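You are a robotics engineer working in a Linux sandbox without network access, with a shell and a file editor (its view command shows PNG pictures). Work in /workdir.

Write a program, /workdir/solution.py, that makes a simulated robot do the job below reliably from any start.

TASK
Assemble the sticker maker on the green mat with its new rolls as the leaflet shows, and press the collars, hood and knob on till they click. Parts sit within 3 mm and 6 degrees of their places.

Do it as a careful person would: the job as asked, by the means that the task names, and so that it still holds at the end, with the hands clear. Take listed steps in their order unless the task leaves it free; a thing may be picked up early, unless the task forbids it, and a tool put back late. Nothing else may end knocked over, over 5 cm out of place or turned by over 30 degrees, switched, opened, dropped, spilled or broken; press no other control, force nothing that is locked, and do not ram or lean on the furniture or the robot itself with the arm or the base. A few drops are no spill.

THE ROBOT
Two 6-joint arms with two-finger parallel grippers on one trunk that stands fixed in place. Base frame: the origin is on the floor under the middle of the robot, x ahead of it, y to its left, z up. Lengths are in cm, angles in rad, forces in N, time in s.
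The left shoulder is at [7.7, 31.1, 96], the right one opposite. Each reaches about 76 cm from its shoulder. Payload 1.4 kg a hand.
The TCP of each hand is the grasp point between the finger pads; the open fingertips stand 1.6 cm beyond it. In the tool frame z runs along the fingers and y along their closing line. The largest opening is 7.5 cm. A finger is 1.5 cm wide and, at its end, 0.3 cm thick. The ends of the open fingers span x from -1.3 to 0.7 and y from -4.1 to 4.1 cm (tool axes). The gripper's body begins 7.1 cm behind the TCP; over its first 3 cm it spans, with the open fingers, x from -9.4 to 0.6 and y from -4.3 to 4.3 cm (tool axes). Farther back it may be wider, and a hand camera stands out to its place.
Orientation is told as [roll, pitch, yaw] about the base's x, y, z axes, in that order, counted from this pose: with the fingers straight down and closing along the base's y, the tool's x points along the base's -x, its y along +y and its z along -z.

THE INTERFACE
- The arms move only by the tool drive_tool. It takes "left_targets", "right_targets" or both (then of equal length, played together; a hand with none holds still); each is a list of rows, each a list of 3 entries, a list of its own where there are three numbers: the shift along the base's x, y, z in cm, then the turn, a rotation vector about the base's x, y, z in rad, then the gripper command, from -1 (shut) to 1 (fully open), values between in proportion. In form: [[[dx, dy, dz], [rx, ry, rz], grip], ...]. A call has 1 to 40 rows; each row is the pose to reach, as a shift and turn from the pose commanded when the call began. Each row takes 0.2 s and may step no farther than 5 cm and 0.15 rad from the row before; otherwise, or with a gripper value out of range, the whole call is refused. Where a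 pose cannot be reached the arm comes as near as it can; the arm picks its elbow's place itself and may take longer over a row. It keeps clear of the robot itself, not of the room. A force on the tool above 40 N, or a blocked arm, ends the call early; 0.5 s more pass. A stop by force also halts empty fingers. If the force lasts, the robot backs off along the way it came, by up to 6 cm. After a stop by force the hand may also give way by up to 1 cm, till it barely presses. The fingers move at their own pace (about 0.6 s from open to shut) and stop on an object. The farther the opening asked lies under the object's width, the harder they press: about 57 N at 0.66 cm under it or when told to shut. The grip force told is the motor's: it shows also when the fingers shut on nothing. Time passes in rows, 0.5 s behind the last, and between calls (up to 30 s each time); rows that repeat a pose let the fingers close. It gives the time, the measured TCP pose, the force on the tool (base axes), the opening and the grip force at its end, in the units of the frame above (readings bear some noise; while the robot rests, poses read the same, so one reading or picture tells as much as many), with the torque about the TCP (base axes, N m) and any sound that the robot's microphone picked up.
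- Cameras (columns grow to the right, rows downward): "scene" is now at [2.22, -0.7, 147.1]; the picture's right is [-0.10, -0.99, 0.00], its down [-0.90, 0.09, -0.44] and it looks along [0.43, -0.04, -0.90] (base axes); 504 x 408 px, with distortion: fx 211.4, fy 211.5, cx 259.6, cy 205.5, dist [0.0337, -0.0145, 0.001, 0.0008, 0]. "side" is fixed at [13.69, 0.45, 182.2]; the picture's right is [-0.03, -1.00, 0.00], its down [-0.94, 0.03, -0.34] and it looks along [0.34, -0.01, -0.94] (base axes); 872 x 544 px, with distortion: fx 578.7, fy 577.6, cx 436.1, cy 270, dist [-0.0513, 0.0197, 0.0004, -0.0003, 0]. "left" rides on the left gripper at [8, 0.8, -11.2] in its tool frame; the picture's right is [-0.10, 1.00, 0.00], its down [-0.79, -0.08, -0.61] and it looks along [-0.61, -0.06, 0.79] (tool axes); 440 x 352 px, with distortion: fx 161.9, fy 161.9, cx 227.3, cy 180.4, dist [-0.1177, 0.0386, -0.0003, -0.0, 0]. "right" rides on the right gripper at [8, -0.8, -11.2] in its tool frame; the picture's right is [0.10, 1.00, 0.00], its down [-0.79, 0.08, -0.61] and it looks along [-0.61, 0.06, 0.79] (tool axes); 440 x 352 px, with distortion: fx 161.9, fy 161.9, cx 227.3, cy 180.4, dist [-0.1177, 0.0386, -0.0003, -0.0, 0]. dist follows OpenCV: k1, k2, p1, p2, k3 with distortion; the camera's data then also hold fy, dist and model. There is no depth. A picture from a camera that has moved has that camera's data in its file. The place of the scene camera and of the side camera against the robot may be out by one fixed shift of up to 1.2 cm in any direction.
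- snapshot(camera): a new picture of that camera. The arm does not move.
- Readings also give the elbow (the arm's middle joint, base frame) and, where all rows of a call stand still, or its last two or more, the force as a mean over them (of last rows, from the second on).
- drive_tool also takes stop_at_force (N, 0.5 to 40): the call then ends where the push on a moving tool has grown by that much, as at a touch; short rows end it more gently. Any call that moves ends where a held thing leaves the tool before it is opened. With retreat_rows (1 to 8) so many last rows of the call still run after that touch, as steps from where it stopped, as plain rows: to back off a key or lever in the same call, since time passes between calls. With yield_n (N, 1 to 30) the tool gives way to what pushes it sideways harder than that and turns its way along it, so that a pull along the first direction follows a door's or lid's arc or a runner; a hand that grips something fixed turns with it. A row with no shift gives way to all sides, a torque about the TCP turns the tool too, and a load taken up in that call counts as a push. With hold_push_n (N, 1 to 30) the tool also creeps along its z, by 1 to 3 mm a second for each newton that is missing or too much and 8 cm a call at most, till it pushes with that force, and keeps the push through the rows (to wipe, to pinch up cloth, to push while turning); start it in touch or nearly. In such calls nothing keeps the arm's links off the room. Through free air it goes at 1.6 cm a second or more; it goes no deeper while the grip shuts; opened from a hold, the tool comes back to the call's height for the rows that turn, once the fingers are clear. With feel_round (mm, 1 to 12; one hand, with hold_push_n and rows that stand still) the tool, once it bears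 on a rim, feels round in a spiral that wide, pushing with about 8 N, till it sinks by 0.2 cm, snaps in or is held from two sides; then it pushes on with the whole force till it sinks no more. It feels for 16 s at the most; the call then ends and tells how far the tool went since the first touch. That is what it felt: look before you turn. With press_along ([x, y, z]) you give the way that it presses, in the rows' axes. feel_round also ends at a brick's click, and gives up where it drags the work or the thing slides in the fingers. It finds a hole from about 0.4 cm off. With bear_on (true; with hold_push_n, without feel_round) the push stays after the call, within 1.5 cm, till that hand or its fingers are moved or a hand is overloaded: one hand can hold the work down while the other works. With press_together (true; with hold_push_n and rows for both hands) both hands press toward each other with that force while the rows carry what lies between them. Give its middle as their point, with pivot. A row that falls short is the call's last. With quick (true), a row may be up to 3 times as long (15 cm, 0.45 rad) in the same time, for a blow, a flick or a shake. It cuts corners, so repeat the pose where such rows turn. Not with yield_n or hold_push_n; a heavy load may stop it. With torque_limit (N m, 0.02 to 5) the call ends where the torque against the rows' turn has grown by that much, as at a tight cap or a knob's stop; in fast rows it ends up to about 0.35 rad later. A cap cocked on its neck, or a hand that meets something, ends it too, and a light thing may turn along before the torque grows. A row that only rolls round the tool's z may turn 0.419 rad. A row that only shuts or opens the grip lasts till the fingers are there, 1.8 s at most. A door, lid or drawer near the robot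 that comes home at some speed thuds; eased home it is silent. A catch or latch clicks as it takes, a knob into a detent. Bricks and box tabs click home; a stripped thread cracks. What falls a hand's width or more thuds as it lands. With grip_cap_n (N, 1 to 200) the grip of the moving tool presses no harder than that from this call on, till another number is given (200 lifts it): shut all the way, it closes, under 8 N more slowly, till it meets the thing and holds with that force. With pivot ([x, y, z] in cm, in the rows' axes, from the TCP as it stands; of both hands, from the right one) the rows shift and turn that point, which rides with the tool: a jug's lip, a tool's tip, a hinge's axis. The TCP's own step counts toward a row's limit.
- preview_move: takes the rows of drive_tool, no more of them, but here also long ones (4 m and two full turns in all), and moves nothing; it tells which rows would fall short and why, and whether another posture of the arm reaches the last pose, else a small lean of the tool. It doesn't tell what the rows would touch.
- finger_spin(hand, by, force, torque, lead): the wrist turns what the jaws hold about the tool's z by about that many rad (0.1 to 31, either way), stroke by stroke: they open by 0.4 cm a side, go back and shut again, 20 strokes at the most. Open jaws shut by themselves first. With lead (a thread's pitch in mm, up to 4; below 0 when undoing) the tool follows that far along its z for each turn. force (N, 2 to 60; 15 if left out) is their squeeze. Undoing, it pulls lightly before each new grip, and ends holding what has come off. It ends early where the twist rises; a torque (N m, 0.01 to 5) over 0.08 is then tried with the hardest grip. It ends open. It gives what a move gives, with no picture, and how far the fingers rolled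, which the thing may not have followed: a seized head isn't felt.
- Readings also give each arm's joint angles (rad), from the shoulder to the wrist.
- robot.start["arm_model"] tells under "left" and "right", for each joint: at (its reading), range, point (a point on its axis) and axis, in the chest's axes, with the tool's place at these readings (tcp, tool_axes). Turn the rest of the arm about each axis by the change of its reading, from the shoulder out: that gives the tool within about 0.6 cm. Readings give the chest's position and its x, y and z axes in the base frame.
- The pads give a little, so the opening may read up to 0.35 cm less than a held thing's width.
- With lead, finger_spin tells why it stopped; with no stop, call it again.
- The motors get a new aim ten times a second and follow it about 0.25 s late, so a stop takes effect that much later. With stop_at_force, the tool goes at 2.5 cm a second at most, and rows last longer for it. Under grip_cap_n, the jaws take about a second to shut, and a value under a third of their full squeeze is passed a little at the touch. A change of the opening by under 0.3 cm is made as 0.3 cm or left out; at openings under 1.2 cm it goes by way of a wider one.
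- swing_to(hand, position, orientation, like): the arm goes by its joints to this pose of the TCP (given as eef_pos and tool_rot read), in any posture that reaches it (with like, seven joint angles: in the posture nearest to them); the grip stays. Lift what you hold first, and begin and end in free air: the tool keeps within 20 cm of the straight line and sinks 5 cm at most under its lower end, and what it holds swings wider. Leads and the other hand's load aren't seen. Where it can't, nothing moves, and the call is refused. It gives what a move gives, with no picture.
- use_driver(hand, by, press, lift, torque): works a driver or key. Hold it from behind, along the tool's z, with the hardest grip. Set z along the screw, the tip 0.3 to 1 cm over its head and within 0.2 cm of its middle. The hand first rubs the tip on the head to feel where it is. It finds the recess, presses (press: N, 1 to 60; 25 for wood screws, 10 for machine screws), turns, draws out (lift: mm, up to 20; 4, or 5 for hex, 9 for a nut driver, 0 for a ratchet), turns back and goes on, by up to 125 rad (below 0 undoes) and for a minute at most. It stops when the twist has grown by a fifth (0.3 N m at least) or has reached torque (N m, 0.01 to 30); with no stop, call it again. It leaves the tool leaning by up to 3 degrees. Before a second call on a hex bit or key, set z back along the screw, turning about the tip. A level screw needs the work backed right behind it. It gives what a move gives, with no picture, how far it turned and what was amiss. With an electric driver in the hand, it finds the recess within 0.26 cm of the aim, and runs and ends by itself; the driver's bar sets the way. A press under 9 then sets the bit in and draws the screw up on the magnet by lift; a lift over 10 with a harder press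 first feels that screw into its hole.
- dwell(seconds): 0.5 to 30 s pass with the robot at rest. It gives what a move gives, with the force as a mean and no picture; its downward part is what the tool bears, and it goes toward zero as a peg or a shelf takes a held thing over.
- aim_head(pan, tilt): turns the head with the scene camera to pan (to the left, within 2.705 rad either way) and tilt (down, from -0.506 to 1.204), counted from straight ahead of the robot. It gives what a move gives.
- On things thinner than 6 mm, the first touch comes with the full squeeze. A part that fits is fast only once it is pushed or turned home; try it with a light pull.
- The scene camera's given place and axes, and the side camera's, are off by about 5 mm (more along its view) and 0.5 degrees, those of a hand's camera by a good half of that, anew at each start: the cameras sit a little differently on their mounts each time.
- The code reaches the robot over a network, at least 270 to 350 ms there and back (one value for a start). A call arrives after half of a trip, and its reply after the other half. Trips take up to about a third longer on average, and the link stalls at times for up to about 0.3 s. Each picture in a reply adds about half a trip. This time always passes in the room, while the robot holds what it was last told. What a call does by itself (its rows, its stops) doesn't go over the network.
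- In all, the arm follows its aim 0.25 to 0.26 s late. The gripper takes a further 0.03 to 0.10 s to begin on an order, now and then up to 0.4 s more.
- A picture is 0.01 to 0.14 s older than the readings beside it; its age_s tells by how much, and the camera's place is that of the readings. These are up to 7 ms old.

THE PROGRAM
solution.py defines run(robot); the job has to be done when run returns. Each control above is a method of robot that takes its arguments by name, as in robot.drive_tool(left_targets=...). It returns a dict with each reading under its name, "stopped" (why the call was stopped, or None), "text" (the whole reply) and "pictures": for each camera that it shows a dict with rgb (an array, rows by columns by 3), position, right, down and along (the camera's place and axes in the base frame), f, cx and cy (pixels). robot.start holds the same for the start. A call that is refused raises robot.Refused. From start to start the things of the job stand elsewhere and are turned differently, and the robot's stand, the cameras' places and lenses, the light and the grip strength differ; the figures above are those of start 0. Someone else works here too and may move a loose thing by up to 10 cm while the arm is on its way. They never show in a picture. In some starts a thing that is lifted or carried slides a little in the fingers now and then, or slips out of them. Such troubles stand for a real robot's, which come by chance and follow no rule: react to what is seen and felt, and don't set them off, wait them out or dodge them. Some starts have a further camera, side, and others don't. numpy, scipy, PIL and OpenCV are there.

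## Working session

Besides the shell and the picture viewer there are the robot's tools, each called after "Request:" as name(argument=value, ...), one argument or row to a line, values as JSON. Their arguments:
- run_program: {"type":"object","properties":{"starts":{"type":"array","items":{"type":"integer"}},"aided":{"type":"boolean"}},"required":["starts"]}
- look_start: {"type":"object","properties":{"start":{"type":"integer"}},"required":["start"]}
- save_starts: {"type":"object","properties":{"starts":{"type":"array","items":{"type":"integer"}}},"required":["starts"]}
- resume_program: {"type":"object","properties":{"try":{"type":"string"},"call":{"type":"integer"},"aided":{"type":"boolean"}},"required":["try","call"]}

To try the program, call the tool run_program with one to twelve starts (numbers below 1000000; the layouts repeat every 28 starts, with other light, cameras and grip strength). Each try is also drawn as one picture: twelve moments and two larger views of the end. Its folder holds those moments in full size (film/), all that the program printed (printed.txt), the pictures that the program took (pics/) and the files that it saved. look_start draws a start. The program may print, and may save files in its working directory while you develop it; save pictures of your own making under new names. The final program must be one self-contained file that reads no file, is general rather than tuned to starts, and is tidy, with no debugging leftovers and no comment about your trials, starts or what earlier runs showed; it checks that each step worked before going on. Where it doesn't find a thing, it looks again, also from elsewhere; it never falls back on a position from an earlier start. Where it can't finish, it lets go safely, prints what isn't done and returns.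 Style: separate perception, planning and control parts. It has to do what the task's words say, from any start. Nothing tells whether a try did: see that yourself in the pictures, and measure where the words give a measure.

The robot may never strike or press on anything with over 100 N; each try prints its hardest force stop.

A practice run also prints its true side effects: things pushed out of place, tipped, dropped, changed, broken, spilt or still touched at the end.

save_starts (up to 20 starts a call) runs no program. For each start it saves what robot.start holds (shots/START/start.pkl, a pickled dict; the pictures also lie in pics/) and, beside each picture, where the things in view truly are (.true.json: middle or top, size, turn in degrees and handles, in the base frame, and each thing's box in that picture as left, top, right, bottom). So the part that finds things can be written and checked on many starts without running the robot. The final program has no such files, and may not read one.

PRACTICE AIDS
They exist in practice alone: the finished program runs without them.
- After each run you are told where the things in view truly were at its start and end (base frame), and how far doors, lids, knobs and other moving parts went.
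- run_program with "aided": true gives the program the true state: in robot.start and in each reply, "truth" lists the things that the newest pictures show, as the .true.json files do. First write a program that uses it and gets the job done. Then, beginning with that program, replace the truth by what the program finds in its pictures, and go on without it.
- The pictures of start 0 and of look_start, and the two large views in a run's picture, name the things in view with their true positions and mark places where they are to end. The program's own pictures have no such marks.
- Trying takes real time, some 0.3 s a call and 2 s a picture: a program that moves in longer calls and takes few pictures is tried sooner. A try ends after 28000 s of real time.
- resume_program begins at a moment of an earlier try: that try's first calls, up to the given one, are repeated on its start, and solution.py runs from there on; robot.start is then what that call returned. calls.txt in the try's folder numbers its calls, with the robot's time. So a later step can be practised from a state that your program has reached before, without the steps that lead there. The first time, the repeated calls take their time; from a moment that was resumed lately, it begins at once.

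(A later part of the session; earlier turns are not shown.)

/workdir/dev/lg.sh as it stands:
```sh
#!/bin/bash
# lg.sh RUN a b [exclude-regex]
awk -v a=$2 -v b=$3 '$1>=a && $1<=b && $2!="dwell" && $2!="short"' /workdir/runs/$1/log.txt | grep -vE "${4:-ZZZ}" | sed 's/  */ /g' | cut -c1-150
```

```bash
cd /workdir/dev; python build.py r_full.py; time python t56.py; cat t57.py; cat ../src/40_finding.py
```

```text
2126 lines
4 spool mat [50. -7.] mid [71.  -7.9 76.1] axis [1. 0. 0.] local [21.  -0.9  1.2]
   reachable holds 1 free 0
   left 20:-0.53@20 25:-0.52@-30 30:-0.48@-30 35:-0.41@-30 40:-0.33@-30 45:-0.25@-30 50:-0.18@-30 55:-0.11@-30 60:-0.06@-30 65:-0.02@-30 70:-0.00@-30
   right 20:-0.44@20 25:-0.36@20 30:-0.27@20 35:-0.18@20 40:-0.09@20 45:-0.02@20 50:0.14@20 55:0.20@20 60:0.25@20 65:0.28@20 70:0.30@20
9 knob mat [54.7  6.3] mid [71.6  3.6 75.5] axis [0.37 0.   0.93] local [16.98 -2.11  0.6 ]
   reachable holds 4 free 0
   left 20:-0.49@-20 25:-0.43@-20 30:-0.35@-20 35:-0.26@-20 40:-0.17@-20 45:-0.09@-20 50:-0.03@-20 55:0.11@-20 60:0.18@-20 65:0.22@-20 70:0.25@-20
   right 20:-0.53@30 25:-0.50@30 30:-0.44@30 35:-0.36@30 40:-0.28@30 45:-0.20@30 50:-0.13@30 55:-0.06@30 60:-0.02@30 65:0.07@30 70:0.14@30
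18 collar mat [50.  3.] mid [66.4 24.1 75.1] axis [0.69 0.   0.72] local [16.4 21.1  0.2]
   ok left w 2.36 partpitch 75 y  -0 p 31 c1.0 slant 0.00
   ok left w 2.36 partpitch 85 y -15 p 41 c1.9 slant -0.24
   reachable holds 4 free 2
   left 20:-0.12@-5 25:-0.03@-5 30:0.15@-5 35:0.23@-5 40:0.28@-5 45:0.33@-5 50:0.37@-5 55:0.40@-5 60:0.42@-5 65:0.42@-25 70:0.42@-30
   right 20:-0.66@40 25:-0.59@40 30:-0.52@40 35:-0.49@65 40:-0.45@40 45:-0.40@40 50:-0.33@40 55:-0.27@40 60:-0.20@40 65:-0.17@40 70:-0.15@40
26 roller mat [44.9 -3.6] mid [62.2 21.1 75. ] axis [1. 0. 0.] local [18.15 24.08  0.1 ]
   reachable holds 12 free 0
   left 20:0.12@-10 25:0.21@-10 30:0.28@-10 35:0.33@-10 40:0.37@-10 45:0.40@-10 50:0.42@-30 55:0.42@-40 60:0.42@25 65:0.42@30 70:0.42@-55
   right 20:-0.52@5 25:-0.52@-15 30:-0.48@40 35:-0.42@40 40:-0.35@40 45:-0.27@40 50:-0.20@40 55:-0.13@40 60:-0.08@40 65:-0.04@40 70:-0.02@40
from t17 import *
sc,arms,mat=scene_of(9); p=[p for p in sc.parts if p.kind=='knob'][0]; a=arms[0]
print('base',apply(mat,sc.base.frame[:3,3]),np.degrees(yaw_of(sc.base.frame)))
for pt in (46,48,50,52,54,56):
  for hz,depth in ((1.1,1.15),(1.4,1.15),(1.55,1.3),(1.2,1.3),(.9,1.3)):
    c=apply(p.frame,UP*hz); best=[]
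    for yaw in (-10,-20):
        # closing line square to the knob's axis
        z=tool_turn(np.radians(yaw),np.radians(pt))[:,2]; y=unit(np.cross(p.frame[:3,2],z)); y*=np.sign(y[1]); R=np.c_[np.cross(y,z),y,z]
        T=pose(R,c-z*depth); b=gripper_balls(3.32+1.3,1)
        best.append('m%.2f g%.1f cam%.1f base%.1f sl%.2f'%(a.model.margin(T),clearance(T,b[:-1],GROUND),clearance(T,b[-1:],GROUND),clearance(T,b,sc.things(p)),y[2]))
    print(pt,hz,depth,' | '.join(best))


# =============================================================================================
# Perception: finding the parts
# =============================================================================================

# Colours as hue range (degrees) and least saturation, once the mat has given the white balance.
HUES = {'mat': (180, 230, .2), 'wood': (280, 330, .2), 'pink': (0, 30, .3), 'purple': (38, 70, .35),
        'blue': (110, 165, .17), 'green': (215, 245, .5), 'yellow': (265, 290, .6), 'orange': (291, 315, .6)}
LABELS = {name: k + 1 for k, name in enumerate([*HUES, 'white', 'grey'])}
GREY_AGAINST_MAT = np.array([.33, .17])
PAINT = {'base': [('pink', SHAPES['base'][:1])],
         'hood': [('pink', [HOOD_BAR]), ('grey', [HOOD_SHELL])],
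         'adhesive roll': [('orange', SHAPES['adhesive roll'])],
         'backing roll': [('blue', SHAPES['backing roll'])],
         'spool': [('green', SHAPES['spool'])],
         'knob': [('purple', SHAPES['knob'])],
         'guide': [('yellow', [SHAPES['guide'][0]._replace(low=HOLDER.high)])],
         'collar': [('white', SHAPES['collar'])],
         'roller': [('grey', SHAPES['roller'])]}
# Heights over the ground at which a part's colour is looked for, and the blob's radius there.
SLICES = {'base': ([1.], 7.), 'hood': ([6.3], 1.2), 'adhesive roll': ([2.], 2.5),
          'backing roll': ([2.], 2.5), 'spool': ([2.1], 1.6), 'knob': ([1.], 1.6),
          'guide': ([2.6, .2], 1.), 'collar': ([.6], 1.2), 'roller': ([1.], 1.1)}
ROUND = ('roller', 'spool', 'adhesive roll', 'backing roll', 'collar', 'knob')
ENDS_ALIKE = ('roller', 'adhesive roll', 'backing roll', 'collar', 'guide')
LARGE = ('base', 'hood')
SEARCH_AREA = ((-20., 24.), (-50., 50.))


def middle_of(kind):
    return UP * max(solid.high for solid in SHAPES[kind]) / 2


def about_middle(kind, turns):
    return pose(turns, middle_of(kind) - turns @ middle_of(kind))


def colour_labels(view, mat_colour):
    light = np.log(cv2.GaussianBlur(view.rgb, (0, 0), .6) + np.float32(10)) - np.log(mat_colour + 10)
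    red, blue = np.moveaxis(light[..., [0, 2]] - light[..., 1:2] - GREY_AGAINST_MAT, -1, 0)
    hue, saturation = np.degrees(np.arctan2(blue, red)) % 360, np.hypot(red, blue)
    labels = np.zeros(hue.shape, np.uint8)
    labels[(saturation < .17) & (light.mean(2) > .45)] = LABELS['white']
    labels[(saturation < .17) & (light.mean(2) < .35)] = LABELS['grey']
    for name, (low, high, least) in HUES.items():
        labels[(hue > low) & (hue < high) & (saturation > least)] = LABELS[name]
    return labels


def silhouette(view, things):
    """Mask of the pixels that the things, given as (shape, pose), may cover."""
    mask = np.zeros(view.blocked.shape, np.uint8)
    for shape, frame in things:
        for solid in shape:
            points = apply(frame, volume_points([solid], 2., -.25))
            local = apply(inverse(view.frame), points)
            points = points[local[:, 2] > .45 * length(local)]
            if len(points) > 2:
                cv2.fillConvexPoly(mask, cv2.convexHull(np.round(view.project(points)).astype(np.int32)), 1)
    return mask > 0


def colour_votes(sights, colour, points):
    """How much the points are seen in the colour, and how much they are seen at all.

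    A sight is a view with a mask of the pixels that tell nothing. With no colour given, any but
    the ground's will do.
    """
    hits, seen = np.zeros((2,) + points.shape[:-1])
    for view, unknown in sights:
        offset, uv = points - view.eye, view.project(points)
        far = length(offset)
        shown = view.shows(uv, 1) & (offset @ view.frame[:3, 2] > .45 * far) & (offset[..., 2] < -.2 * far)
        columns, rows = np.moveaxis(np.where(shown[..., None], uv + .5, 0).astype(int), -1, 0)
        weight = (shown & ~unknown[rows, columns]) * np.minimum((25 / far) ** 2, 1)
        label = view.labels[rows, columns]
        bare = (label == LABELS['mat']) | (label == LABELS['wood'])
        hit = label == LABELS[colour] if colour else ~bare
        seen += weight * np.where(hit | bare, 1, .3)
        hits += weight * hit
    return hits, seen


def colour_match(paint, frames, sights):
    """The share of a part that is seen in the colours of its paint, for a stack of poses."""
    shares = []
    for colour, solids in paint:
        size = max(2 * max(solid[2:-2]) for solid in solids)
        local = volume_points(solids, max(.8, size / 11), .15)
        hits, seen = colour_votes(sights, colour, apply(frames, local))
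        shares.append(hits.sum(1) / (seen.sum(1) + .05 * len(local)))
    return np.mean(shares, 0)


def ground_height(points, things):
    """Height of the table, the mat or a large flat part under each point."""
    height = np.where((abs(points[..., :2]) <= MAT_HALF).all(-1), 0, -MAT_THICKNESS)
    for shape, frame in things:
        slab = shape[0]
        if isinstance(slab, Box) and slab.half_y > 5:
            local = (points[..., :2] - frame[:2, 3]) @ frame[:2, :2]
            height = np.where((abs(local) <= slab[2:4]).all(-1), frame[2, 3] + slab.high, height)
    return height


def rested(kind, turns, spots, things):
    """Poses in which the part, turned so and with its middle over the spots, touches the ground."""
    local = volume_points(SHAPES[kind][:3], 3. if kind in LARGE else .6) - middle_of(kind)
    points = apply(pose(turns, np.c_[spots, np.zeros(len(spots))]), local)
    height = (ground_height(points, things) - points[..., 2]).max(1)
    return pose(turns, np.c_[spots, height] - turns @ middle_of(kind))


def resting_turns(kind, spot):
    """The ways in which a part may rest at a spot: upright, lying, or leaning on the mat's edge."""
    half_turn = about(2, np.radians(np.arange(0, 180, 15)))
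    if kind in LARGE:
        return [np.r_[half_turn, about(2, np.pi) @ half_turn]]
    lying = half_turn @ about(0, np.pi / 2)
    if kind not in ENDS_ALIKE or kind == 'guide':
        lying = np.r_[lying, about(2, np.pi) @ lying]
    if kind == 'guide':
        return [half_turn, lying]
    families = [np.eye(3)[None], lying]
    for axis in (0, 1):
        if abs(abs(spot[axis]) - MAT_HALF[axis]) < 3.5:
            hinge = np.cross(UP, np.eye(3)[axis] * np.sign(spot[axis]))
            families += [rotation(np.outer(np.radians(leans), hinge)) for leans in ((12, 18, 24), (31, 38, 46))]
    return families


def likely_spots(kind, sights, things, count):
    """Places where the views agree on a blob of the part's colour and size."""
    cell, (heights, radius) = .4, SLICES[kind]
    grid = np.stack(np.meshgrid(*(np.arange(*span, cell) for span in SEARCH_AREA), [0.], indexing='ij'), -1)[:, :, 0]
    ground, score = ground_height(grid, things), 0
    for height in heights:
        hits, seen = colour_votes(sights, PAINT[kind][0][0], grid + UP * (ground + height)[..., None])
        share = hits / (seen + .1)
        inner, outer = (cv2.GaussianBlur(share, (0, 0), k * radius / cell) for k in (.5, 1.5))
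        score = np.maximum(score, inner - outer)
    reach = 2 * int(1.2 * radius / cell) + 1
    peaks = (score == cv2.dilate(score, np.ones((reach, reach), np.uint8))) & (score > max(.06, .35 * score.max()))
    return grid[peaks][np.argsort(-score[peaks])[:count], :2]


def closest_sights(sights, point, count=6):
    def nearness(sight):
        view, unknown = sight
        uv = view.project(point)
        shown = view.shows(uv) and not unknown[int(uv[1]), int(uv[0])]
        return (.1 + shown) * max(unit(point - view.eye) @ view.frame[:3, 2] - .45, 0) ** .3 / length(point - view.eye)
    return sorted(sights, key=nearness, reverse=True)[:count]


def colour_pose(kind, paint, turns, spot, sights, things):
    """The pose near a spot, turned in about one of these ways, that fills the part's colour best."""
    spots = np.tile(spot, (len(turns), 1))
    moves = np.mgrid[-1:2, -1:2, -1:2].reshape(3, -1).T[np.argsort(np.arange(27) != 13)]
    for step, keep in [(2., 8), (1.3, 6)] * (kind in LARGE) + [(.8, 4), (.7, 3), (.5, 2), (.3, 2), (.2, 1), (.1, 1)]:
        tried_turns = (about(2, moves[:, 2] * min(step, .8) * .15) @ turns[:, None]).reshape(-1, 3, 3)
        tried_spots = (spots[:, None] + moves[:, :2] * step).reshape(-1, 2)
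        frames = rested(kind, tried_turns, tried_spots, things)
        match = colour_match(paint, frames, sights).reshape(len(turns), -1)
        kept = np.argsort(-match.max(1))[:keep]
        best = kept * len(moves) + match.argmax(1)[kept]
        turns, spots = tried_turns[best], tried_spots[best]
    return frames[best[0]], match.max()


def is_upright(frame):
    return tilt_of(frame) < .05


def refined(shape, frame, views, things, reaches=(3, 2, 1.5, 1.5), free=False):
    """Fits a resting part to the edges. Unless it leans or is set free, it stays flat on its ground."""
    opaque = [thing for thing in things if thing[0] is not SHAPES['hood']]
    flat = abs(np.sin(2 * tilt_of(frame))) < .06 and not free
    doubt = np.array([1, 1, .002, .0005, .0005, .3] if flat else [.5, .5, .2, .15, .15, .3])
    return fit_edges(shape, frame, views, doubt, opaque, reaches, .4 if shape[0][2] > 5 else .25)


def sights_for(kind, views, things):
    """The views, each with the pixels that other things cover. The base's plate hides nothing."""
    if kind != 'hood':
        things = [(SPINDLES + SPINDLE_STUBS if shape is SHAPES['base'] else shape, frame) for shape, frame in things]
    return [(view, silhouette(view, things)) for view in views]


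def find_part(kind, shape, views, things, furniture):
    """The likeliest pose of a part of this kind beside the known things, and a score up to 1."""
    sights, wide = sights_for(kind, views, things), (5, 4, 3, 2, 1.5, 1.5)
    paint = PAINT[kind] + [(None, shape)] * 3 * (kind == 'base' and len(shape) > len(SHAPES[kind]))
    best_score, best_frame = 0., None
    for spot in likely_spots(kind, sights, things, 4):
        near = closest_sights(sights, np.r_[spot, 1.])
        close_views = [view for view, _ in near]

        def score_of(fit):
            return fit.support * (1 + 2 * colour_match(paint, fit.frame[None], near)[0]) / 3 * min(fit.count / 15, 1)

        guesses = [colour_pose(kind, paint, turns, spot, near, things) for turns in resting_turns(kind, spot)]
        frames = [frame for frame, match in guesses if match > .3]
        if kind in LARGE:
            frames += [frame @ flat_pose(0, 0, yaw=np.pi) for frame in frames]
        fits = [refined(shape, frame, close_views, things, wide) for frame in frames]
        if not fits:
            continue
        fit = max(fits, key=lambda fit: score_of(fit) + .04 * is_upright(fit.frame))
        freed = refined(shape, fit.frame, close_views, things, wide, free=True)
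        if score_of(freed) > score_of(fit) + .1:
            fit = freed
        middle = apply(fit.frame, middle_of(kind))
        if score_of(fit) > best_score and middle[0] > SEARCH_AREA[0][0] and distance(middle, furniture) > .6:
            best_score, best_frame = score_of(fit), fit.frame
    return best_frame, best_score


def right_way_round(kind, frame, former):
    """Tells the ends of a lying part apart, where they look alike.

    Its top points as it did in its former pose, or else away from the mat that it has toppled off.
    """
    middle = apply(frame, middle_of(kind))[:2]
    way = former[:2, 2] + .3 * unit(middle - np.clip(middle, 3 - MAT_HALF, MAT_HALF - 3))
    if kind in ENDS_ALIKE and tilt_of(frame) > 1 and frame[:2, 2] @ way < 0:
        return frame @ about_middle(kind, about(1, np.pi))
    return frame


def find_leaflet(views):
    """The leaflet as a slab that leans back from its white foot behind the mat, or None."""
    xs, ys = np.arange(MAT_HALF[0] + 2, 34, .5), np.arange(-60, 60, .5)
    grid = np.stack(np.meshgrid(xs, ys, [-MAT_THICKNESS], indexing='ij'), -1)[:, :, 0]
    hits, seen = colour_votes([(view, view.blocked) for view in views], 'white', grid)
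    paper = cv2.morphologyEx((hits > .4 * seen + .02).astype(np.uint8), cv2.MORPH_OPEN, np.ones((3, 9), np.uint8))
    if paper.sum() < 100:
        return None
    front = np.argmax(paper.any(1))
    span = ys[paper[front:front + 8].any(0)]
    sheet = Box(1., 0, 1., max(np.ptp(span) / 2, 21.), -1., 30.)
    return [sheet], pose(about(1, .38), (xs[front] - .5, (span[0] + span[-1]) / 2, -MAT_THICKNESS))


def slide_in_hand(kind, held, view, mount, others):
    """The shift, in the tool's frame, by which a held part is seen to have slid down between the pads."""
    from_world = mount @ inverse(view.frame)
    view = copy(view)
    view.frame = mount
    others = [(shape, from_world @ frame) for shape, frame in others if shape is not SHAPES['hood']]
    shifts = np.outer(np.arange(0, 1.6, .1), unit(from_world[:3, 2] * [-1, 0, -1]))
    support = np.array([fit_edges(SHAPES[kind], shifted(held, shift), [view], [.03, .02, .03, .003, .01, .003], others,
                                  (1.5, 1.5), .5 if kind in LARGE else .2).support for shift in shifts])
    return shifts[np.argmax(support)] * (support.max() > max(support[0] + .17, .42))


# ---- What is known of the table ----

KIT = ['base', 'hood', 'guide', 'adhesive roll', 'backing roll', 'spool', 'knob', 'collar', 'collar',
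       'roller', 'roller']
GROUND = [([Box(0, 0, 200., 200., -20., -MAT_THICKNESS), Box(0, 0, *MAT_HALF, -20., 0)], np.eye(4))]
ANYWHERE = [([Box(2., 0, 22., 50., -1., 8.3)], np.eye(4))]  # the room in which a lost part may be


class Part:
    """A part of the kit. It lies at frame, or sits on the base at seat, or is held or lost."""

    def __init__(self, kind):
        self.kind, self.shape = kind, SHAPES[kind]
        self.frame = self.seat = self.last_seen = None
        self.former, self.held = np.eye(4), False
        self.valid_from, self.inspected, self.searches = 0, None, 0

    @property
    def lost(self):
        return self.frame is None and self.seat is None and not self.held


class Scene:
    """The parts, the furniture and the views that they are known from."""

    def __init__(self):
        self.parts = [Part(kind) for kind in KIT]
        self.base = self.parts[0]
        self.furniture, self.views, self.holder = [], [], None

    def frame_of(self, part):
        if part.seat is None or self.base.frame is None:
            return part.frame
        return self.base.frame @ part.seat

    def fitted(self, step):
        return any(part.seat is step.seat for part in self.parts)

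    def things(self, *without):
        frames = [(part, self.frame_of(part)) for part in self.parts if part not in without]
        return [(part.shape, frame) for part, frame in frames if frame is not None]

    def beside(self, part):
        """The things other than a part and what sits on it."""
        return self.things(part, *[p for p in self.parts if part is self.base and p.seat is not None])

    def obstacles(self, *without):
        return self.things(*without) + self.furniture + GROUND

    def hazards(self):
        """What a travelling hand has to keep clear of."""
        return self.obstacles() + ANYWHERE * any(part.lost for part in self.parts)

    def outline(self, part):
        """A part's shape; the guide's with its holder, the base's with the parts that sit on it."""
        solids = list(part.shape)
        if part.kind == 'guide' and part.frame is not None and self.holder is not None:
            solids += [HOLDER] * bool(length(twist_between(self.holder, part.frame)) < .7)
        for fitted in self.parts:
            if part is self.base and fitted.seat is not None:
                x, y, z = fitted.seat[:3, 3]
                shape = [s._replace(low=s.high) if s is HOOD_SHELL else s for s in fitted.shape]
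                solids += [s._replace(x=s.x + x, y=s.y + y, low=s.low + z, high=s.high + z) for s in shape]
        return solids

    def faint(self, part):
        """Whether most edges of a part are those of the clear hood, or are seen through it."""
        return part.kind == 'hood' or part is self.base and any(p.kind == 'hood' and p.seat is not None for p in self.parts)

    def lose(self, part, point=None):
        """Forgets where a part is, and that the views so far could tell."""
        part.last_seen = apply(self.frame_of(part), middle_of(part.kind)) if point is None else point
        self.set_down(part, None)

    def set_down(self, part, frame):
        part.frame, part.seat, part.held, part.valid_from = frame, None, False, len(self.views)
        part.former = part.former if frame is None else frame

    def add(self, view):
        """Takes in a view, and loses the parts that it should show and does not."""
        missing = [part for part in self.parts if part.frame is not None and self.denies(view, part)]
        for part in missing:
            print('The %s is no longer where it was.' % part.kind)
            self.lose(part)
        self.views.append(view)

    def denies(self, view, part):
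        colour, solids = PAINT[part.kind][0]
        points = apply(part.frame, volume_points(solids, 2. if part.kind == 'base' else .8, .3))
        if length(points.mean(0) - view.eye) > 36 or view.shows(view.project(points)).mean() < .5:
            return False
        sights = sights_for(part.kind, [view], self.things(part))
        (hits, seen), (mat, _), (wood, _) = (colour_votes(sights, name, points) for name in (colour, 'mat', 'wood'))
        against = seen - hits if part.kind == 'hood' else mat + wood
        return (seen > 0).mean() > .5 and against.sum() > (.3 if part.kind == 'base' else .75) * seen.sum()

    def find(self, part):
        """Looks for a part in the views that are still valid for it."""
        views = self.views[part.valid_from:][-16:]
        if not views:
            return False
        frame, score = find_part(part.kind, self.outline(part), views, self.beside(part), self.furniture)
        if score < (.27 if self.faint(part) else .42):
            return False
        part.frame = part.former = right_way_round(part.kind, frame, part.former)
        if part.kind == 'guide' and self.holder is None and is_upright(frame):
            self.holder = frame
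            self.furniture.append(([HOLDER], frame))
        return True
real	0m0.813s
user	0m0.715s
sys	0m0.100s
```

```bash
cd /workdir/dev; cat xb.sh x_head.py x8.py; ls ../runs | tail -25; ./lg.sh 024_start0 0 60 | head -30
```

```text
#!/bin/bash
# xb.sh RUN CALL script
(cat /workdir/runs/$1/solution.py; echo; echo "RUN,CALL='$1',$2"; cat /workdir/dev/x_head.py $3) > /workdir/solution.py

class Break(BaseException): pass
class Replay:
    def __init__(s,robot,log,n): s.r=robot; s.L=log; s.n=n; s.i=0; s.start=log[0][2]; s.Refused=robot.Refused; s.live=False
    def __getattr__(s,name):
        def f(**k):
            if s.i<s.n:
                s.i+=1; assert s.L[s.i][0]==name,(s.i,name); return s.L[s.i][2]
            if not s.live: s.live=True; raise Break()
            return getattr(s.r,name)(**k)
        return f
def run(robot):
    L=pickle.load(open('/workdir/runs/%s/log.pkl'%RUN,'rb'))
    SPY[0]=robot=Spy(Replay(robot,L,CALL)); a=Dev(robot); ME.append(a)
    try: a.assemble()
    except Break: pass
    try: experiment(a)
    except Exception: print(traceback.format_exc()[-900:])
    finally: del robot.log[1:CALL]; robot.save()
def experiment(w):
    import types; lib=types.ModuleType("lib"); exec(LIB,lib.__dict__)
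    arm=w.arm; Arm.lead_for=lib.Arm.lead_for; Arm.lean=lib.Arm.lean; lib.Stopped=Stopped; Worker.press=lib.Worker.press
    P0=arm.pose; c=arm.clicks
    w.press(PRESS_FORCES,c); print(arm.clicks-c,mm(twist_between(P0,arm.pose)))
    w.press(PRESS_FORCES); print(arm.clicks-c,mm(twist_between(P0,arm.pose)))
    for n,k,r in SPY[0].log[CALL+1:]: print(r[arm.name+'_wrist_force'],(r['stopped'] or '')[:50],'snap' in r['text'])
LIB=r'''
"""Assembles the sticker maker on the green mat, in the order of its leaflet.

Lengths are in cm and angles in rad. The world frame is the mat's: its origin is the middle of
the mat's top, x points away from the robot, y to the robot's left and z up. The mat's printed
grid tells where a hand's camera truly is, which the readings of the soft arms do not.
"""
from collections import namedtuple
from copy import copy
from functools import lru_cache
from itertools import product

import cv2
import numpy as np
from scipy.spatial.transform import Rotation


# =============================================================================================
# Geometry
# =============================================================================================

UP = np.array([0., 0., 1.])
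FINGERS_DOWN = np.diag([-1., 1., -1.])


def rotation(vector):
    return Rotation.from_rotvec(np.array(vector, float)).as_matrix()


def rotvec(matrix):
    return Rotation.from_matrix(matrix).as_rotvec()


def about(axis, angle):
    """Rotation matrix (or a stack of them) about the x, y or z axis, given as 0, 1 or 2."""
    angle = np.asarray(angle, float)
    i, j = (axis + 1) % 3, (axis + 2) % 3
    out = np.zeros(angle.shape + (3, 3))
    out[..., axis, axis] = 1
    out[..., i, i] = out[..., j, j] = np.cos(angle)
    out[..., j, i] = np.sin(angle)
    out[..., i, j] = -np.sin(angle)
    return out


def pose(turn=np.eye(3), place=(0, 0, 0)):
    turn, place = np.asarray(turn, float), np.asarray(place, float)
    out = np.zeros(np.broadcast_shapes(turn.shape[:-2], place.shape[:-1]) + (4, 4))
    out[..., :3, :3], out[..., :3, 3], out[..., 3, 3] = turn, place, 1
    return out


def flat_pose(x, y, z=0., yaw=0.):
    return pose(about(2, yaw), (x, y, z))


def inverse(frame):
    turn = np.swapaxes(frame[..., :3, :3], -1, -2)
    return pose(turn, -(turn @ frame[..., :3, 3:])[..., 0])


def apply(frame, points):
    """The points moved by a pose, or by each of a stack of poses."""
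    points = np.asarray(points, float)
    place = frame[..., None, :3, 3] if points.ndim > 1 else frame[..., :3, 3]
    return points @ np.swapaxes(frame[..., :3, :3], -1, -2) + place


def shifted(frame, shift):
    return pose(frame[..., :3, :3], frame[..., :3, 3] + shift)


def twisted(frame, twist):
    """The frame moved by a shift and a turn about its own origin, both along the outer axes."""
    return pose(rotation(twist[3:]) @ frame[:3, :3], frame[:3, 3] + twist[:3])


def twist_between(start, goal):
    return np.r_[goal[:3, 3] - start[:3, 3], rotvec(goal[:3, :3] @ start[:3, :3].T)]


def length(vectors):
    return np.linalg.norm(vectors, axis=-1)


def unit(vectors):
    return vectors / np.maximum(length(vectors), 1e-9)[..., None]


def turn_onto(start, goal):
    """The least rotation that takes one direction onto another."""
    axis = np.cross(start, goal)
    return rotation(unit(axis) * np.arctan2(length(axis), np.dot(start, goal)))


def tilt_of(frame):
    return np.arccos(np.clip(frame[..., 2, 2], -1, 1))


def yaw_of(frame):
    return np.arctan2(frame[..., 1, 0], frame[..., 0, 0])


def wrapped(angle, period=2 * np.pi):
    return (angle + period / 2) % period - period / 2


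def tool_turn(yaw, pitch=0., roll=0.):
    """Tool axes. With pitch the fingers point ahead along the yaw; roll tips the closing line."""
    return about(2, yaw) @ about(1, -np.asarray(pitch)) @ about(0, roll) @ FINGERS_DOWN


# ---- The arm's links, in the robot's base frame ----

SIDES = {'left': 1, 'right': -1}
JOINT_LOW = np.array([-2.583, -1.536, 0.24, -1.536, 0.035, -2.059])
JOINT_HIGH = np.array([3.019, 2.059, 3.054, 1.536, 3.107, 2.059])
SHOULDER_OUT, UPPER_ARM, WRIST_DROP = 2., 26.4, 7.4
FOREARM = np.array([24.5, 0., 6.])
WRIST_TO_TCP = np.array([-4.4, 0., -16.63])
TRUNK_FRONT, TRUNK_TOP = 15.9, 85.5  # the edge of the plate that carries the arms


def shoulder(side):
    return np.array([6., 30. * side, 96.])


def forward(q, side):
    """The tool's pose for six joint angles (or a stack of them)."""
    q = np.moveaxis(np.asarray(q, float), -1, 0)
    turn = about(2, -side * q[0])
    place = shoulder(side) + turn[..., 0] * SHOULDER_OUT
    turn = turn @ about(1, q[1])
    place = place + turn[..., 2] * UPPER_ARM
    turn = turn @ about(1, q[2] - np.pi / 2)
    place = place + turn @ FOREARM
    turn = turn @ about(1, q[3] - np.pi / 2)
    place = place - turn[..., 2] * WRIST_DROP
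    turn = turn @ about(0, side * (q[4] - np.pi / 2)) @ about(2, side * q[5])
    return pose(turn @ FINGERS_DOWN, place + turn @ WRIST_TO_TCP)


def joints_for(tool, side):
    """Joint angles for a tool pose (or a stack); out of reach, the elbow is beyond its limit."""
    turn = tool[..., :3, :3] @ FINGERS_DOWN
    wrist = tool[..., :3, 3] - turn @ WRIST_TO_TCP - shoulder(side)
    bearing = np.arctan2(wrist[..., 1], wrist[..., 0])
    local = about(2, -bearing) @ turn
    lean = np.arctan2(local[..., 0, 2], local[..., 2, 2])
    swing = -np.arcsin(np.clip(local[..., 1, 2], -1, 1))
    spin = np.arctan2(local[..., 1, 0], local[..., 1, 1])
    out = np.hypot(wrist[..., 0], wrist[..., 1]) - SHOULDER_OUT + WRIST_DROP * np.sin(lean)
    up = wrist[..., 2] + WRIST_DROP * np.cos(lean)
    fore = length(FOREARM)
    cosine = (out ** 2 + up ** 2 - UPPER_ARM ** 2 - fore ** 2) / (2 * UPPER_ARM * fore)
    bend = np.arccos(np.clip(cosine, -1, 1))
    lift = np.arctan2(out, up) - np.arctan2(fore * np.sin(bend), UPPER_ARM + fore * np.cos(bend))
    elbow = bend + np.arctan2(FOREARM[2], FOREARM[0])
    return np.stack([-side * bearing, lift, elbow - np.maximum(cosine - 1, 0),
                     lean - lift - elbow + np.pi, side * swing + np.pi / 2, side * spin], -1)


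def joint_margin(q):
    """How far the joints are from their limits; a nearly straight elbow counts for less."""
    room = np.minimum(q - JOINT_LOW, JOINT_HIGH - q)
    room[..., 2] *= 0.3
    return room.min(-1)


def within_limits(q):
    return np.clip(q, JOINT_LOW + [.04, .04, .1, .04, .04, .04], JOINT_HIGH - .04)


def wrist_lever(q, side):
    """The longer of the levers that an upright force at the TCP has on the wrist's two hinges."""
    heights = forward(q[..., None, :] + .01 * np.eye(6)[[0, 3, 4]], side)[..., 2, 3]
    return abs(heights - heights[..., :1]).max(-1) / .01


def jacobian(q, side):
    here, moved = forward(q, side), forward(q + 1e-5 * np.eye(6), side)
    turns = rotvec(moved[:, :3, :3] @ here[:3, :3].T)
    return np.c_[moved[:, :3, 3] - here[:3, 3], turns].T / 1e-5


# =============================================================================================
# Perception: cameras
# =============================================================================================

MAT_HALF = np.array([16., 33.])
MAT_THICKNESS = 0.9
MAT_HEIGHT = 74.9
GRID_STEP = 2.
GRID_ORIGIN = np.array([0., 1.])
FULL_OPENING = 7.5

# A finger's outline as its own camera sees it (tool frame, y outward from the pad).
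FINGER_BACK = np.array([[.72, .243, 1.22], [.69, .435, .32], [.66, .596, -.48],
                        [.66, .746, -1.28], [.66, 1.298, -2.58], [.64, 1.865, -3.88]])
FINGER_SLANT = np.array([[-.726, .012, 1.12], [-1.663, .016, .12], [-2.685, .079, -1.08],
                         [-3.642, .153, -2.08], [-4.575, .225, -3.08]])
FINGER_TIP = np.array([.564, .13, 1.6])
# Cross sections of a finger: z, least x, greatest x, thickness.
FINGER_SECTIONS = np.array([[1.6, -.45, .6, .2], [.3, -1.5, .7, .45], [-1.3, -2.9, .7, .78],
                            [-3.1, -4.7, .7, 1.6], [-4.3, -7., .7, 2.1], [-5., -9.5, .7, 2.4],
                            [-6.6, -9.7, .8, 2.6]])


def sample(image, uv):
    """Bilinear samples of a float image."""
    x = np.clip(uv[..., 0], 0, image.shape[1] - 1.001)
    y = np.clip(uv[..., 1], 0, image.shape[0] - 1.001)
    i, j = y.astype(int), x.astype(int)
    a, b = y - i, x - j
    if image.ndim == 3:
        a, b = a[..., None], b[..., None]
    return ((image[i, j] * (1 - b) + image[i, j + 1] * b) * (1 - a)
            + (image[i + 1, j] * (1 - b) + image[i + 1, j + 1] * b) * a)


def profiles(image, uv, normals, reach):
    """The image's change along each normal, at half-pixel offsets up to the reach."""
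    offsets = np.arange(-reach - 1, reach + 1.01, .5)
    line = uv[:, None] + normals[:, None] * offsets[:, None]
    along = .6 * (normals[:, ::-1] * [1, -1])[:, None]
    values = (sample(image, line - along) + sample(image, line) + sample(image, line + along)) / 3
    return offsets[1:-1], values[:, 2:] - values[:, :-2]


def best_peaks(offsets, strength, preference=1.):
    """Sub-pixel place and height of the best local maximum in each row."""
    middle = strength[:, 1:-1]
    is_peak = (middle >= strength[:, :-2]) & (middle > strength[:, 2:]) & (middle > 0)
    k = np.argmax(middle * is_peak * preference, 1) + 1
    rows = np.arange(len(k))
    a, b, c = strength[rows, k - 1], strength[rows, k], strength[rows, k + 1]
    fine = np.clip(.25 * (a - c) / np.minimum(a - 2 * b + c, -1e-6), -.5, .5)
    return offsets[k] + fine, b * is_peak.any(1)


class View:
    """A picture, its lens and the pose of its camera."""

    def __init__(self, picture):
        self.rgb = np.ascontiguousarray(picture['rgb'], np.uint8)
        self.height, self.width = self.rgb.shape[:2]
        self.focal = np.array([picture['f'], picture.get('fy', picture['f'])], float)
        self.centre = np.array([picture['cx'], picture['cy']], float)
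        self.dist = np.array(picture.get('dist', np.zeros(5)), float)
        u, _, v = np.linalg.svd(np.array([picture[k] for k in ('right', 'down', 'along')]).T)
        self.told = pose(u @ v, picture['position'])
        self.frame = self.told
        self.blocked = np.zeros((self.height, self.width), bool)
        self.taken = self.tinted = self.blocked.copy()  # where parts are; where the clear hood alone is
        self.on_grid = False

    @property
    def eye(self):
        return self.frame[:3, 3]

    def project(self, points, frame=None):
        frame = self.frame if frame is None else frame
        local = (points - frame[:3, 3]) @ frame[:3, :3]
        depth = np.maximum(local[..., 2], 1e-2)
        x, y = local[..., 0] / depth, local[..., 1] / depth
        r2 = np.minimum(x * x + y * y, 6.)
        k1, k2, p1, p2, k3 = self.dist
        gain = 1 + r2 * (k1 + r2 * (k2 + r2 * k3))
        bent = np.stack([x * gain + 2 * p1 * x * y + p2 * (r2 + 2 * x * x),
                         y * gain + p1 * (r2 + 2 * y * y) + 2 * p2 * x * y], -1)
        return bent * self.focal + self.centre

    def rays(self, uv):
        """Directions of pixels in the camera's own frame."""
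        lens = np.array([[self.focal[0], 0, self.centre[0]], [0, self.focal[1], self.centre[1]],
                         [0, 0, 1]])
        flat = cv2.undistortPointsIter(np.asarray(uv, float).reshape(-1, 1, 2), lens, self.dist,
                                       None, None, (3, 30, 1e-7))[:, 0]
        return np.c_[flat, np.ones(len(flat))]

    def on_plane(self, uv, z):
        rays = self.rays(uv) @ self.frame[:3, :3].T
        return self.eye + rays * ((z - self.eye[2]) / np.minimum(rays[:, 2], -1e-3))[:, None]

    def shows(self, uv, border=4):
        """Which pixels lie in the picture and are not covered by the hand."""
        inside = (uv >= border).all(-1) & (uv < [self.width - border, self.height - border]).all(-1)
        spots = np.where(inside[..., None], uv + .5, 0).astype(int)
        return inside & ~self.blocked[spots[..., 1], spots[..., 0]]

    def block_hand(self, mount, opening):
        """Marks the pixels that the camera's own gripper covers."""
        mask = np.zeros(self.blocked.shape, np.uint8)
        solids = [[(x, y, z) for x in (-9., .9) for y in (-4.3, 0, 4.3) for z in (-6.5, -8.5)]]
        for sign in (-1, 1):
            for pair in zip(FINGER_SECTIONS[:-1], FINGER_SECTIONS[1:]):
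                solids.append([(x, sign * (opening / 2 + y), z) for z, low, high, thick in pair
                               for x in (low, high) for y in (0, thick)])
        for solid in solids:
            uv = np.clip(self.project(np.array(solid), mount), -2000, 2000)
            cv2.fillConvexPoly(mask, cv2.convexHull(np.round(uv).astype(np.int32)), 1)
        mask[int(self.project(np.array([1., 0, -7.5]), mount)[1]):, 80:-80] = 1
        self.blocked = cv2.dilate(mask, np.ones((3, 3), np.uint8)) > 0

    def block_trunk(self):
        """Marks the pixels that the robot's trunk covers."""
        rows, columns = np.mgrid[0:self.height:4, 0:self.width:4]
        rays = self.rays(np.c_[columns.ravel(), rows.ravel()]) @ self.told[:3, :3].T
        x, _, z = self.told[:3, 3]
        crossing = x + rays[:, 0] * min(TRUNK_TOP - z, 0) / np.minimum(rays[:, 2], -1e-3)
        hidden = (crossing < TRUNK_FRONT + .8).reshape(rows.shape)
        self.blocked |= hidden.repeat(4, 0).repeat(4, 1)[:self.height, :self.width]


def finger_outline(opening):
    """Points on both fingers' outlines, with the outline's direction and its outward side."""
    rows = [np.r_[FINGER_TIP, 0, 1, 0, 0, 0, 1]] * 3
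    for line, outward in ((FINGER_BACK, 1), (FINGER_SLANT, -1)):
        for a, b in zip(line[:-1], line[1:]):
            rows += [np.r_[a + (b - a) * t, b - a, 0, outward, 0] for t in (.17, .5, .83)]
    rows = np.array(rows).reshape(-1, 3, 3)
    rows[:, 0, 1] += opening / 2
    return np.swapaxes(np.r_[rows, rows * [1, -1, 1]], 0, 1)


def fit_mount(told, views, opening):
    """The camera's true pose on its gripper, from the dark outline of the open fingers."""
< truncated lines 357-1837 >
...ew)) @ rest @ spin, held), arm.width)
        self.load = Load(part, held, hold, arm.width)
        part.frame, part.held = None, True
        self.rise(2.5)
        self.look()

    def tool_for(self, frame, height=0.):
        """The tool's pose that has the held part by this height above a pose."""
        return shifted(frame, height * UP) @ inverse(self.load.frame)

    def let_go(self):
        width, self.load = self.load.hold_width, None
        self.arm.set_opening(width + 2 * FINGER_GAP)
        self.rise(5.)

    def put_down(self, frame):
        part, arm = self.load.part, self.arm
        self.go_above(self.tool_for(frame), 1.5)
        self.look()
        arm.settle(self.tool_for(frame, .7), .15, 3)
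        self.look()
        arm.settle(self.tool_for(frame, .35), .15, 2)
        arm.move(self.tool_for(frame, -.15), .2)
        rest = arm.pose @ self.load.frame
        axis = UP if tilt_of(frame) < 1 else unit(rest[:3, 2] * [1, 1, 0])
        turn = turn_onto(rest[:3, 2], axis) @ rest[:3, :3] if part.kind in ROUND else frame[:3, :3]
        spot = apply(rest, middle_of(part.kind) * (tilt_of(frame) > 1))[:2]
        self.scene.set_down(part, rested(part.kind, turn[None], spot[None], [])[0])
        self.let_go()
        self.refit(part, self.look())

    def offset_from(self, frame):
        """How far the held part lies beside a pose, and how high above it."""
        offset = (self.arm.pose @ self.load.frame)[:3, 3] - frame[:3, 3]
        return length(offset[:2]), offset[2]

    def sink_to(self, frame, height):
        self.arm.steer(self.tool_for(frame), max(self.offset_from(frame)[1] - height, 0))

    def press(self, forces, clicks=np.inf):
        """Pushes down ever harder, until there are more clicks than these, and eases off."""
        arm, lead = self.arm, np.zeros(6)
        point = (arm.pose @ self.load.frame)[:3, 3]
        for goal in [arm.lead_for(force, point) for force in forces]:
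            lead = goal * arm.lean(goal - lead)
            self.note('press', arm.clicks)
            if arm.clicks > clicks:
                break
        arm.lean(-lead)

    def feel_on(self, step, aim):
        """Slides the held part over the tip of its pin till it sinks; tells whether it has.

        The joints have play, so only a picture at the touch tells where the part is.
        """
        base, pressed = self.scene.base, False
        for _ in range(7):
            self.refit(base, self.look())
            beside, height = self.offset_from(base.frame @ aim)
            self.note('touch', twist_between(base.frame @ aim, self.arm.pose @ self.load.frame))
            if height < step.entry - .25:
                return beside < .3
            pressed = beside < .12 and height < step.entry + .2 and not pressed
            if pressed:
                self.press([4])
            else:
                self.arm.steer(self.tool_for(base.frame @ aim), np.clip(height - step.entry + .1, .1, .3), 1.)
        return False

    def thread(self, step, seat):
        """Gets the held part's bore over its pin; the seat is given in the base's frame."""
        base = self.scene.base
        for aside in AIMS:
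            if self.arm.settle(self.tool_for(base.frame @ seat, step.clear + 1.1), .15, 3) > .7:
                raise Mishap('the hand does not get to the place of the %s' % step.kind)
            self.refit(base, self.look())
            aim = shifted(seat, aside)
            for height in (step.clear + .65, step.clear + .25, step.entry - .4):
                self.sink_to(base.frame @ aim, height)
            if self.feel_on(step, aim):
                return
            self.rise(1.5 + step.clear - step.entry)
        raise Mishap('the %s does not go onto its place' % step.kind)

    def lower_onto(self, step, seat):
        for height in np.linspace(self.offset_from(seat)[1], 0, int(step.entry / 1.3) + 2)[1:]:
            self.sink_to(seat, height)
        self.note('lowered', twist_between(seat, self.arm.pose @ self.load.frame))

    def leave_on(self, step):
        self.load.part.seat, self.load.part.held = step.seat, False
        self.let_go()

    def click_home(self, step, seat):
        """Presses a threaded part until its click is heard; tells whether it was."""
        clicks = self.arm.clicks
        for _ in range(3):
            self.lower_onto(step, seat)
            self.press(PRESS_FORCES, clicks)
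            self.note('pressed', twist_between(seat, self.arm.pose @ self.load.frame))
            if self.arm.clicks > clicks:
                self.leave_on(step)
                return True
            self.look()
        return False

    def slide_home(self, step, seat):
        """Takes a threaded part down and lets go; tells whether it is seen to sit."""
        arm, load = self.arm, self.load
        for force in (3, 7, 11):
            self.lower_onto(step, seat)
            if self.offset_from(seat)[1] > .15:
                self.press([force])
            self.note('pressed', twist_between(seat, self.arm.pose @ self.load.frame))
            self.leave_on(step)
            gap = self.gap_under(load.part, self.look())
            if gap < .25:
                return True
            arm.settle(shifted(seat, gap * UP) @ inverse(load.frame), .12, 4)
            arm.set_opening(0)
            self.load, load.part.seat, load.part.held = load, None, True
            self.check_grip()
        return False

    def fit(self, step, seat):
        """Puts the held part on its seat, which is given in the base's frame."""
        base = self.scene.base
        self.go_above(self.tool_for(base.frame @ seat), step.clear + 1.5)
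        if self.refit(base, self.look()) > 1:
            raise Mishap('the base has shifted')
        self.load.tried = True
        self.thread(step, seat)
        if not (self.click_home if step.clicks else self.slide_home)(step, base.frame @ seat):
            raise Mishap('the %s does not go home' % step.kind)

    def gap_under(self, part, view):
        """How high a part is seen to stand above its seat."""
        seat = self.scene.frame_of(part)
        others = [thing for thing in self.scene.things(part) if thing[0] is not SHAPES['hood']]
        fits = [fit_edges(part.shape, shifted(seat, gap * UP), [view], [.07, .07, .3, .02, .02, .02], others, (4, 3, 2, 1.5, 1.5))
                for gap in (0, .6, 1.2, 1.8, 2.4, 3.)]
        fit = max(fits, key=lambda fit: fit.support + .1 * (fit is fits[0]))
        self.note('seated', part, twist_between(seat, fit.frame), fit, view, [round(f.support, 2) for f in fits])
        if fit.support < .25:
            self.scene.lose(part)
            raise Mishap('the %s does not sit in its place' % part.kind)
        return fit.frame[2, 3] - seat[2, 3]

    def set_aside(self):
        """Puts the held part down on a free spot of the mat, at worst just as it hangs in the fingers."""
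        part, here = self.load.part, self.arm.pose @ self.load.frame
        frames, costs = relay_poses(self.scene, part, here[:3, 3], False)
        choices = [lookalikes(part.kind, frame) for frame in [self.load.origin, *frames]]
        costs = np.repeat([3., *costs], [len(choice) for choice in choices])
        frame = plan_held(self.scene, part, np.concatenate(choices), self.arm, self.load.hold, costs)
        if frame is None:
            turns = about(2, np.radians([0, -30, 30])) @ here[:3, :3]
            frames, costs = free_poses(part.kind, turns, self.scene.things() + self.scene.furniture, 20, 4., here[:3, 3])
            frame = plan_held(self.scene, part, frames, self.arm, self.load.hold, costs) if len(frames) else None
        self.put_down(self.load.origin if frame is None else frame)

    def recover(self):
        """Gets the hand clear after a mishap, with the part still in it if it has not slipped out."""
        if self.arm is None:
            return
        self.arm.shunned.append(self.arm.pose)
        for _ in range(3):
            try:
                self.check_grip()
                if not self.load and self.arm.grip < -.99:
                    self.arm.set_opening(max(self.arm.width, 1.) + 2 * FINGER_GAP)
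                self.arm.move(raised(self.arm.pose, self.balls(), self.scene.obstacles(), 1.), 2.)
                return
            except Mishap as mishap:
                print('Note: %s.' % mishap)


# =============================================================================================
# Control: the job
# =============================================================================================

class Assembler(Worker):

    def find_table(self):
        """Parks the hands, finds the mat and surveys what lies on and around it."""
        for arm in self.arms:
            arm.swing([pose(tool_turn(0), PARKED * [1, arm.side, 1])])
        for aim in (None, (0, 1.1), (.3, 1.), (-.3, 1.)):
            if aim:
                self.robot.aim_head(pan=aim[0], tilt=aim[1])
            mat, greenness = find_mat(View(self.robot.snapshot(camera='scene')['pictures']['scene']))
            if greenness > .35:
                break
        else:
            raise Impasse('the green mat is not to be seen')
        self.scene = Scene()
        self.scene.furniture.append(([TRUNK], inverse(mat)))
        for arm in self.arms:
            arm.model = ArmModel(arm.side, mat)
        for arm in self.arms:
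            views = self.survey(arm, SURVEYS[0])
            arm.mount = fit_mount(arm.told_mount, views, arm.width)[0]
        leaflet = find_leaflet(self.scene.views)
        self.scene.furniture += [leaflet] if leaflet else []
        for part in self.scene.parts:
            self.scene.find(part)
        return True

    def find_lost(self, needed):
        """Looks for the lost parts. The job can go on without those that it does not need yet."""
        for part in self.scene.parts:
            if part.lost and not part.searches:
                self.find(part)
        for kind in ('base', needed):
            parts = [part for part in self.scene.parts if part.kind == kind and part.seat is None]
            while all(part.lost for part in parts) and not self.find(parts[0]):
                if self.load:
                    self.set_aside()
                elif parts[0].searches > 2:
                    raise Impasse('the %s is not to be found' % kind)

    def seat_base(self):
        """Moves the base if it overhangs the mat or lies too far off to work on."""
        self.find_lost('base')
        if self.load:
            self.set_aside()
            return False
        goals, costs = base_goals(self.scene, self.arms)
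        leg = plan_leg(self.scene, self.scene.base, goals, self.arms, costs) if len(goals) else None
        if leg:
            self.note('leg', self.scene.base, leg)
            self.pick(self.scene.base, leg)
            self.put_down(leg.put)
        return True

    def advance(self, step):
        """One carry toward a step; tells whether that has done it."""
        scene = self.scene
        if scene.fitted(step):
            return True
        self.find_lost(step.kind)
        if self.load:
            goals = lookalikes(step.kind, scene.base.frame @ step.seat)
            put = None if self.load.tried else plan_held(scene, self.load.part, goals, self.arm, self.load.hold)
            if put is None:
                self.set_aside()
                return False
        else:
            parts = [part for part in scene.parts if part.kind == step.kind and part.frame is not None]
            goals = lookalikes(step.kind, scene.base.frame @ step.seat)
            legs = [(plan_leg(scene, part, goals, self.arms), part) for part in parts]
            if not any(leg for leg, _ in legs):
                raise Impasse('there is no way to take the %s to its place' % step.kind)
            leg, part = min([pair for pair in legs if pair[0]], key=lambda pair: pair[0].cost)
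            if not is_upright(part.frame) and part.inspected != part.valid_from:
                part.inspected = part.valid_from
                self.inspect(part)
                return False
            self.note('leg', part, leg)
            seat = inverse(scene.base.frame) @ leg.put
            self.pick(part, leg)
            if not leg.last:
                self.put_down(leg.put)
                return False
            if scene.base.lost:
                raise Mishap('the base has been moved')
            put = scene.base.frame @ seat
        self.fit(step, inverse(scene.base.frame) @ put)
        return True

    def persist(self, action, *arguments):
        """Repeats an action until it is done, getting over mishaps."""
        for _ in range(14):
            try:
                if action(*arguments):
                    return
            except Mishap as mishap:
                print('Note: %s.' % mishap)
                self.recover()
        raise Impasse('too much went amiss')

    def assemble(self):
        self.persist(self.find_table)
        self.persist(self.seat_base)
        for step in STEPS:
            self.persist(self.advance, step)

    def withdraw(self):
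        """Sets down what the hand may still hold, and takes the hand clear."""
        if self.load:
            self.set_aside()
        self.park()
        return True


def run(robot):
    assembler = Assembler(robot)
    for stage in (assembler.assemble, lambda: assembler.persist(assembler.withdraw)):
        try:
            stage()
        except Impasse as impasse:
            print('Cannot go on: %s.' % impasse)
    undone = [step.kind for step in STEPS if not assembler.scene.fitted(step)]
    print('Not fitted: %s.' % ', '.join(undone) if undone else 'The sticker maker is assembled.')
'''
023_start3
023_start5
023_start6
023_start8
024_start0
024_start10
024_start12
024_start13
024_start14
024_start15
024_start3
024_start6
025_start0
026_start0
027_start0
028_start0
029_start0
030_start0
031_start0
032_start0
033_start0
034_start0
035_start0
036_start0
037_start0
 32 LEG base right c10.2 w0.6 take y14 p38 [ 7.23 -2.11] t0 put y29 p38 [2. 0.] t0 
 34 refit base [-0.1 -0.1 0.0 | 0.0 -0.0 -0.2] 0.64 n684 
 36 refit base [0.0 0.0 0.0 | 0.0 -0.0 0.0] 0.62 n679 
 39 refit base [0.0 0.0 0.0 | 0.0 -0.0 0.0] 0.56 n593 
 39 grasp [0.1 1.3 1.0 | -0.1 0.1 0.1]
 41 held [-1.1 -0.1 -0.5 | 0.2 0.0 -0.1] [0.0 0.0 0.0 | 0.0 0.0 0.0] 0.52
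 43 inhand w0.52 T(0.5 -0.2 0.5 t2/2) 
 45 inhand w0.52 T(0.3 0.4 0.2 t2/2) 
 47 inhand w0.52 T(-0.1 -0.4 -0.1 t0/0) 
 51 refit base [-0.8 -1.0 0.0 | 0.1 0.0 -0.2] 0.66 n604 
 51 LEG roller right c6.0 w2.0 take y23 p35 [-15.08 -2.62] t0 put y58 p35 [3.17 1. ] t0 
 53 refit roller [-0.1 0.0 0.0 | -0.0 -0.0 0.0] 0.87 n74 T(-0.1 0.1 -0.0 t0/0) 
 55 refit roller [0.2 0.1 0.0 | -0.0 -0.0 -0.1] 0.76 n72 T(-0.3 0.1 -0.0 t0/0) 
 58 refit roller [0.2 0.1 0.0 | 0.0 0.0 -0.1] 0.90 n70 T(-0.5 -0.0 -0.0 t0/0) 
 58 grasp [0.5 0.8 1.8 | 0.1 -0.0 -0.2]
 60 held [-1.8 -0.0 -1.3 | 0.3 0.1 0.4] [0.0 0.1 0.0 | -0.1 0.0 0.1] 1.83
```

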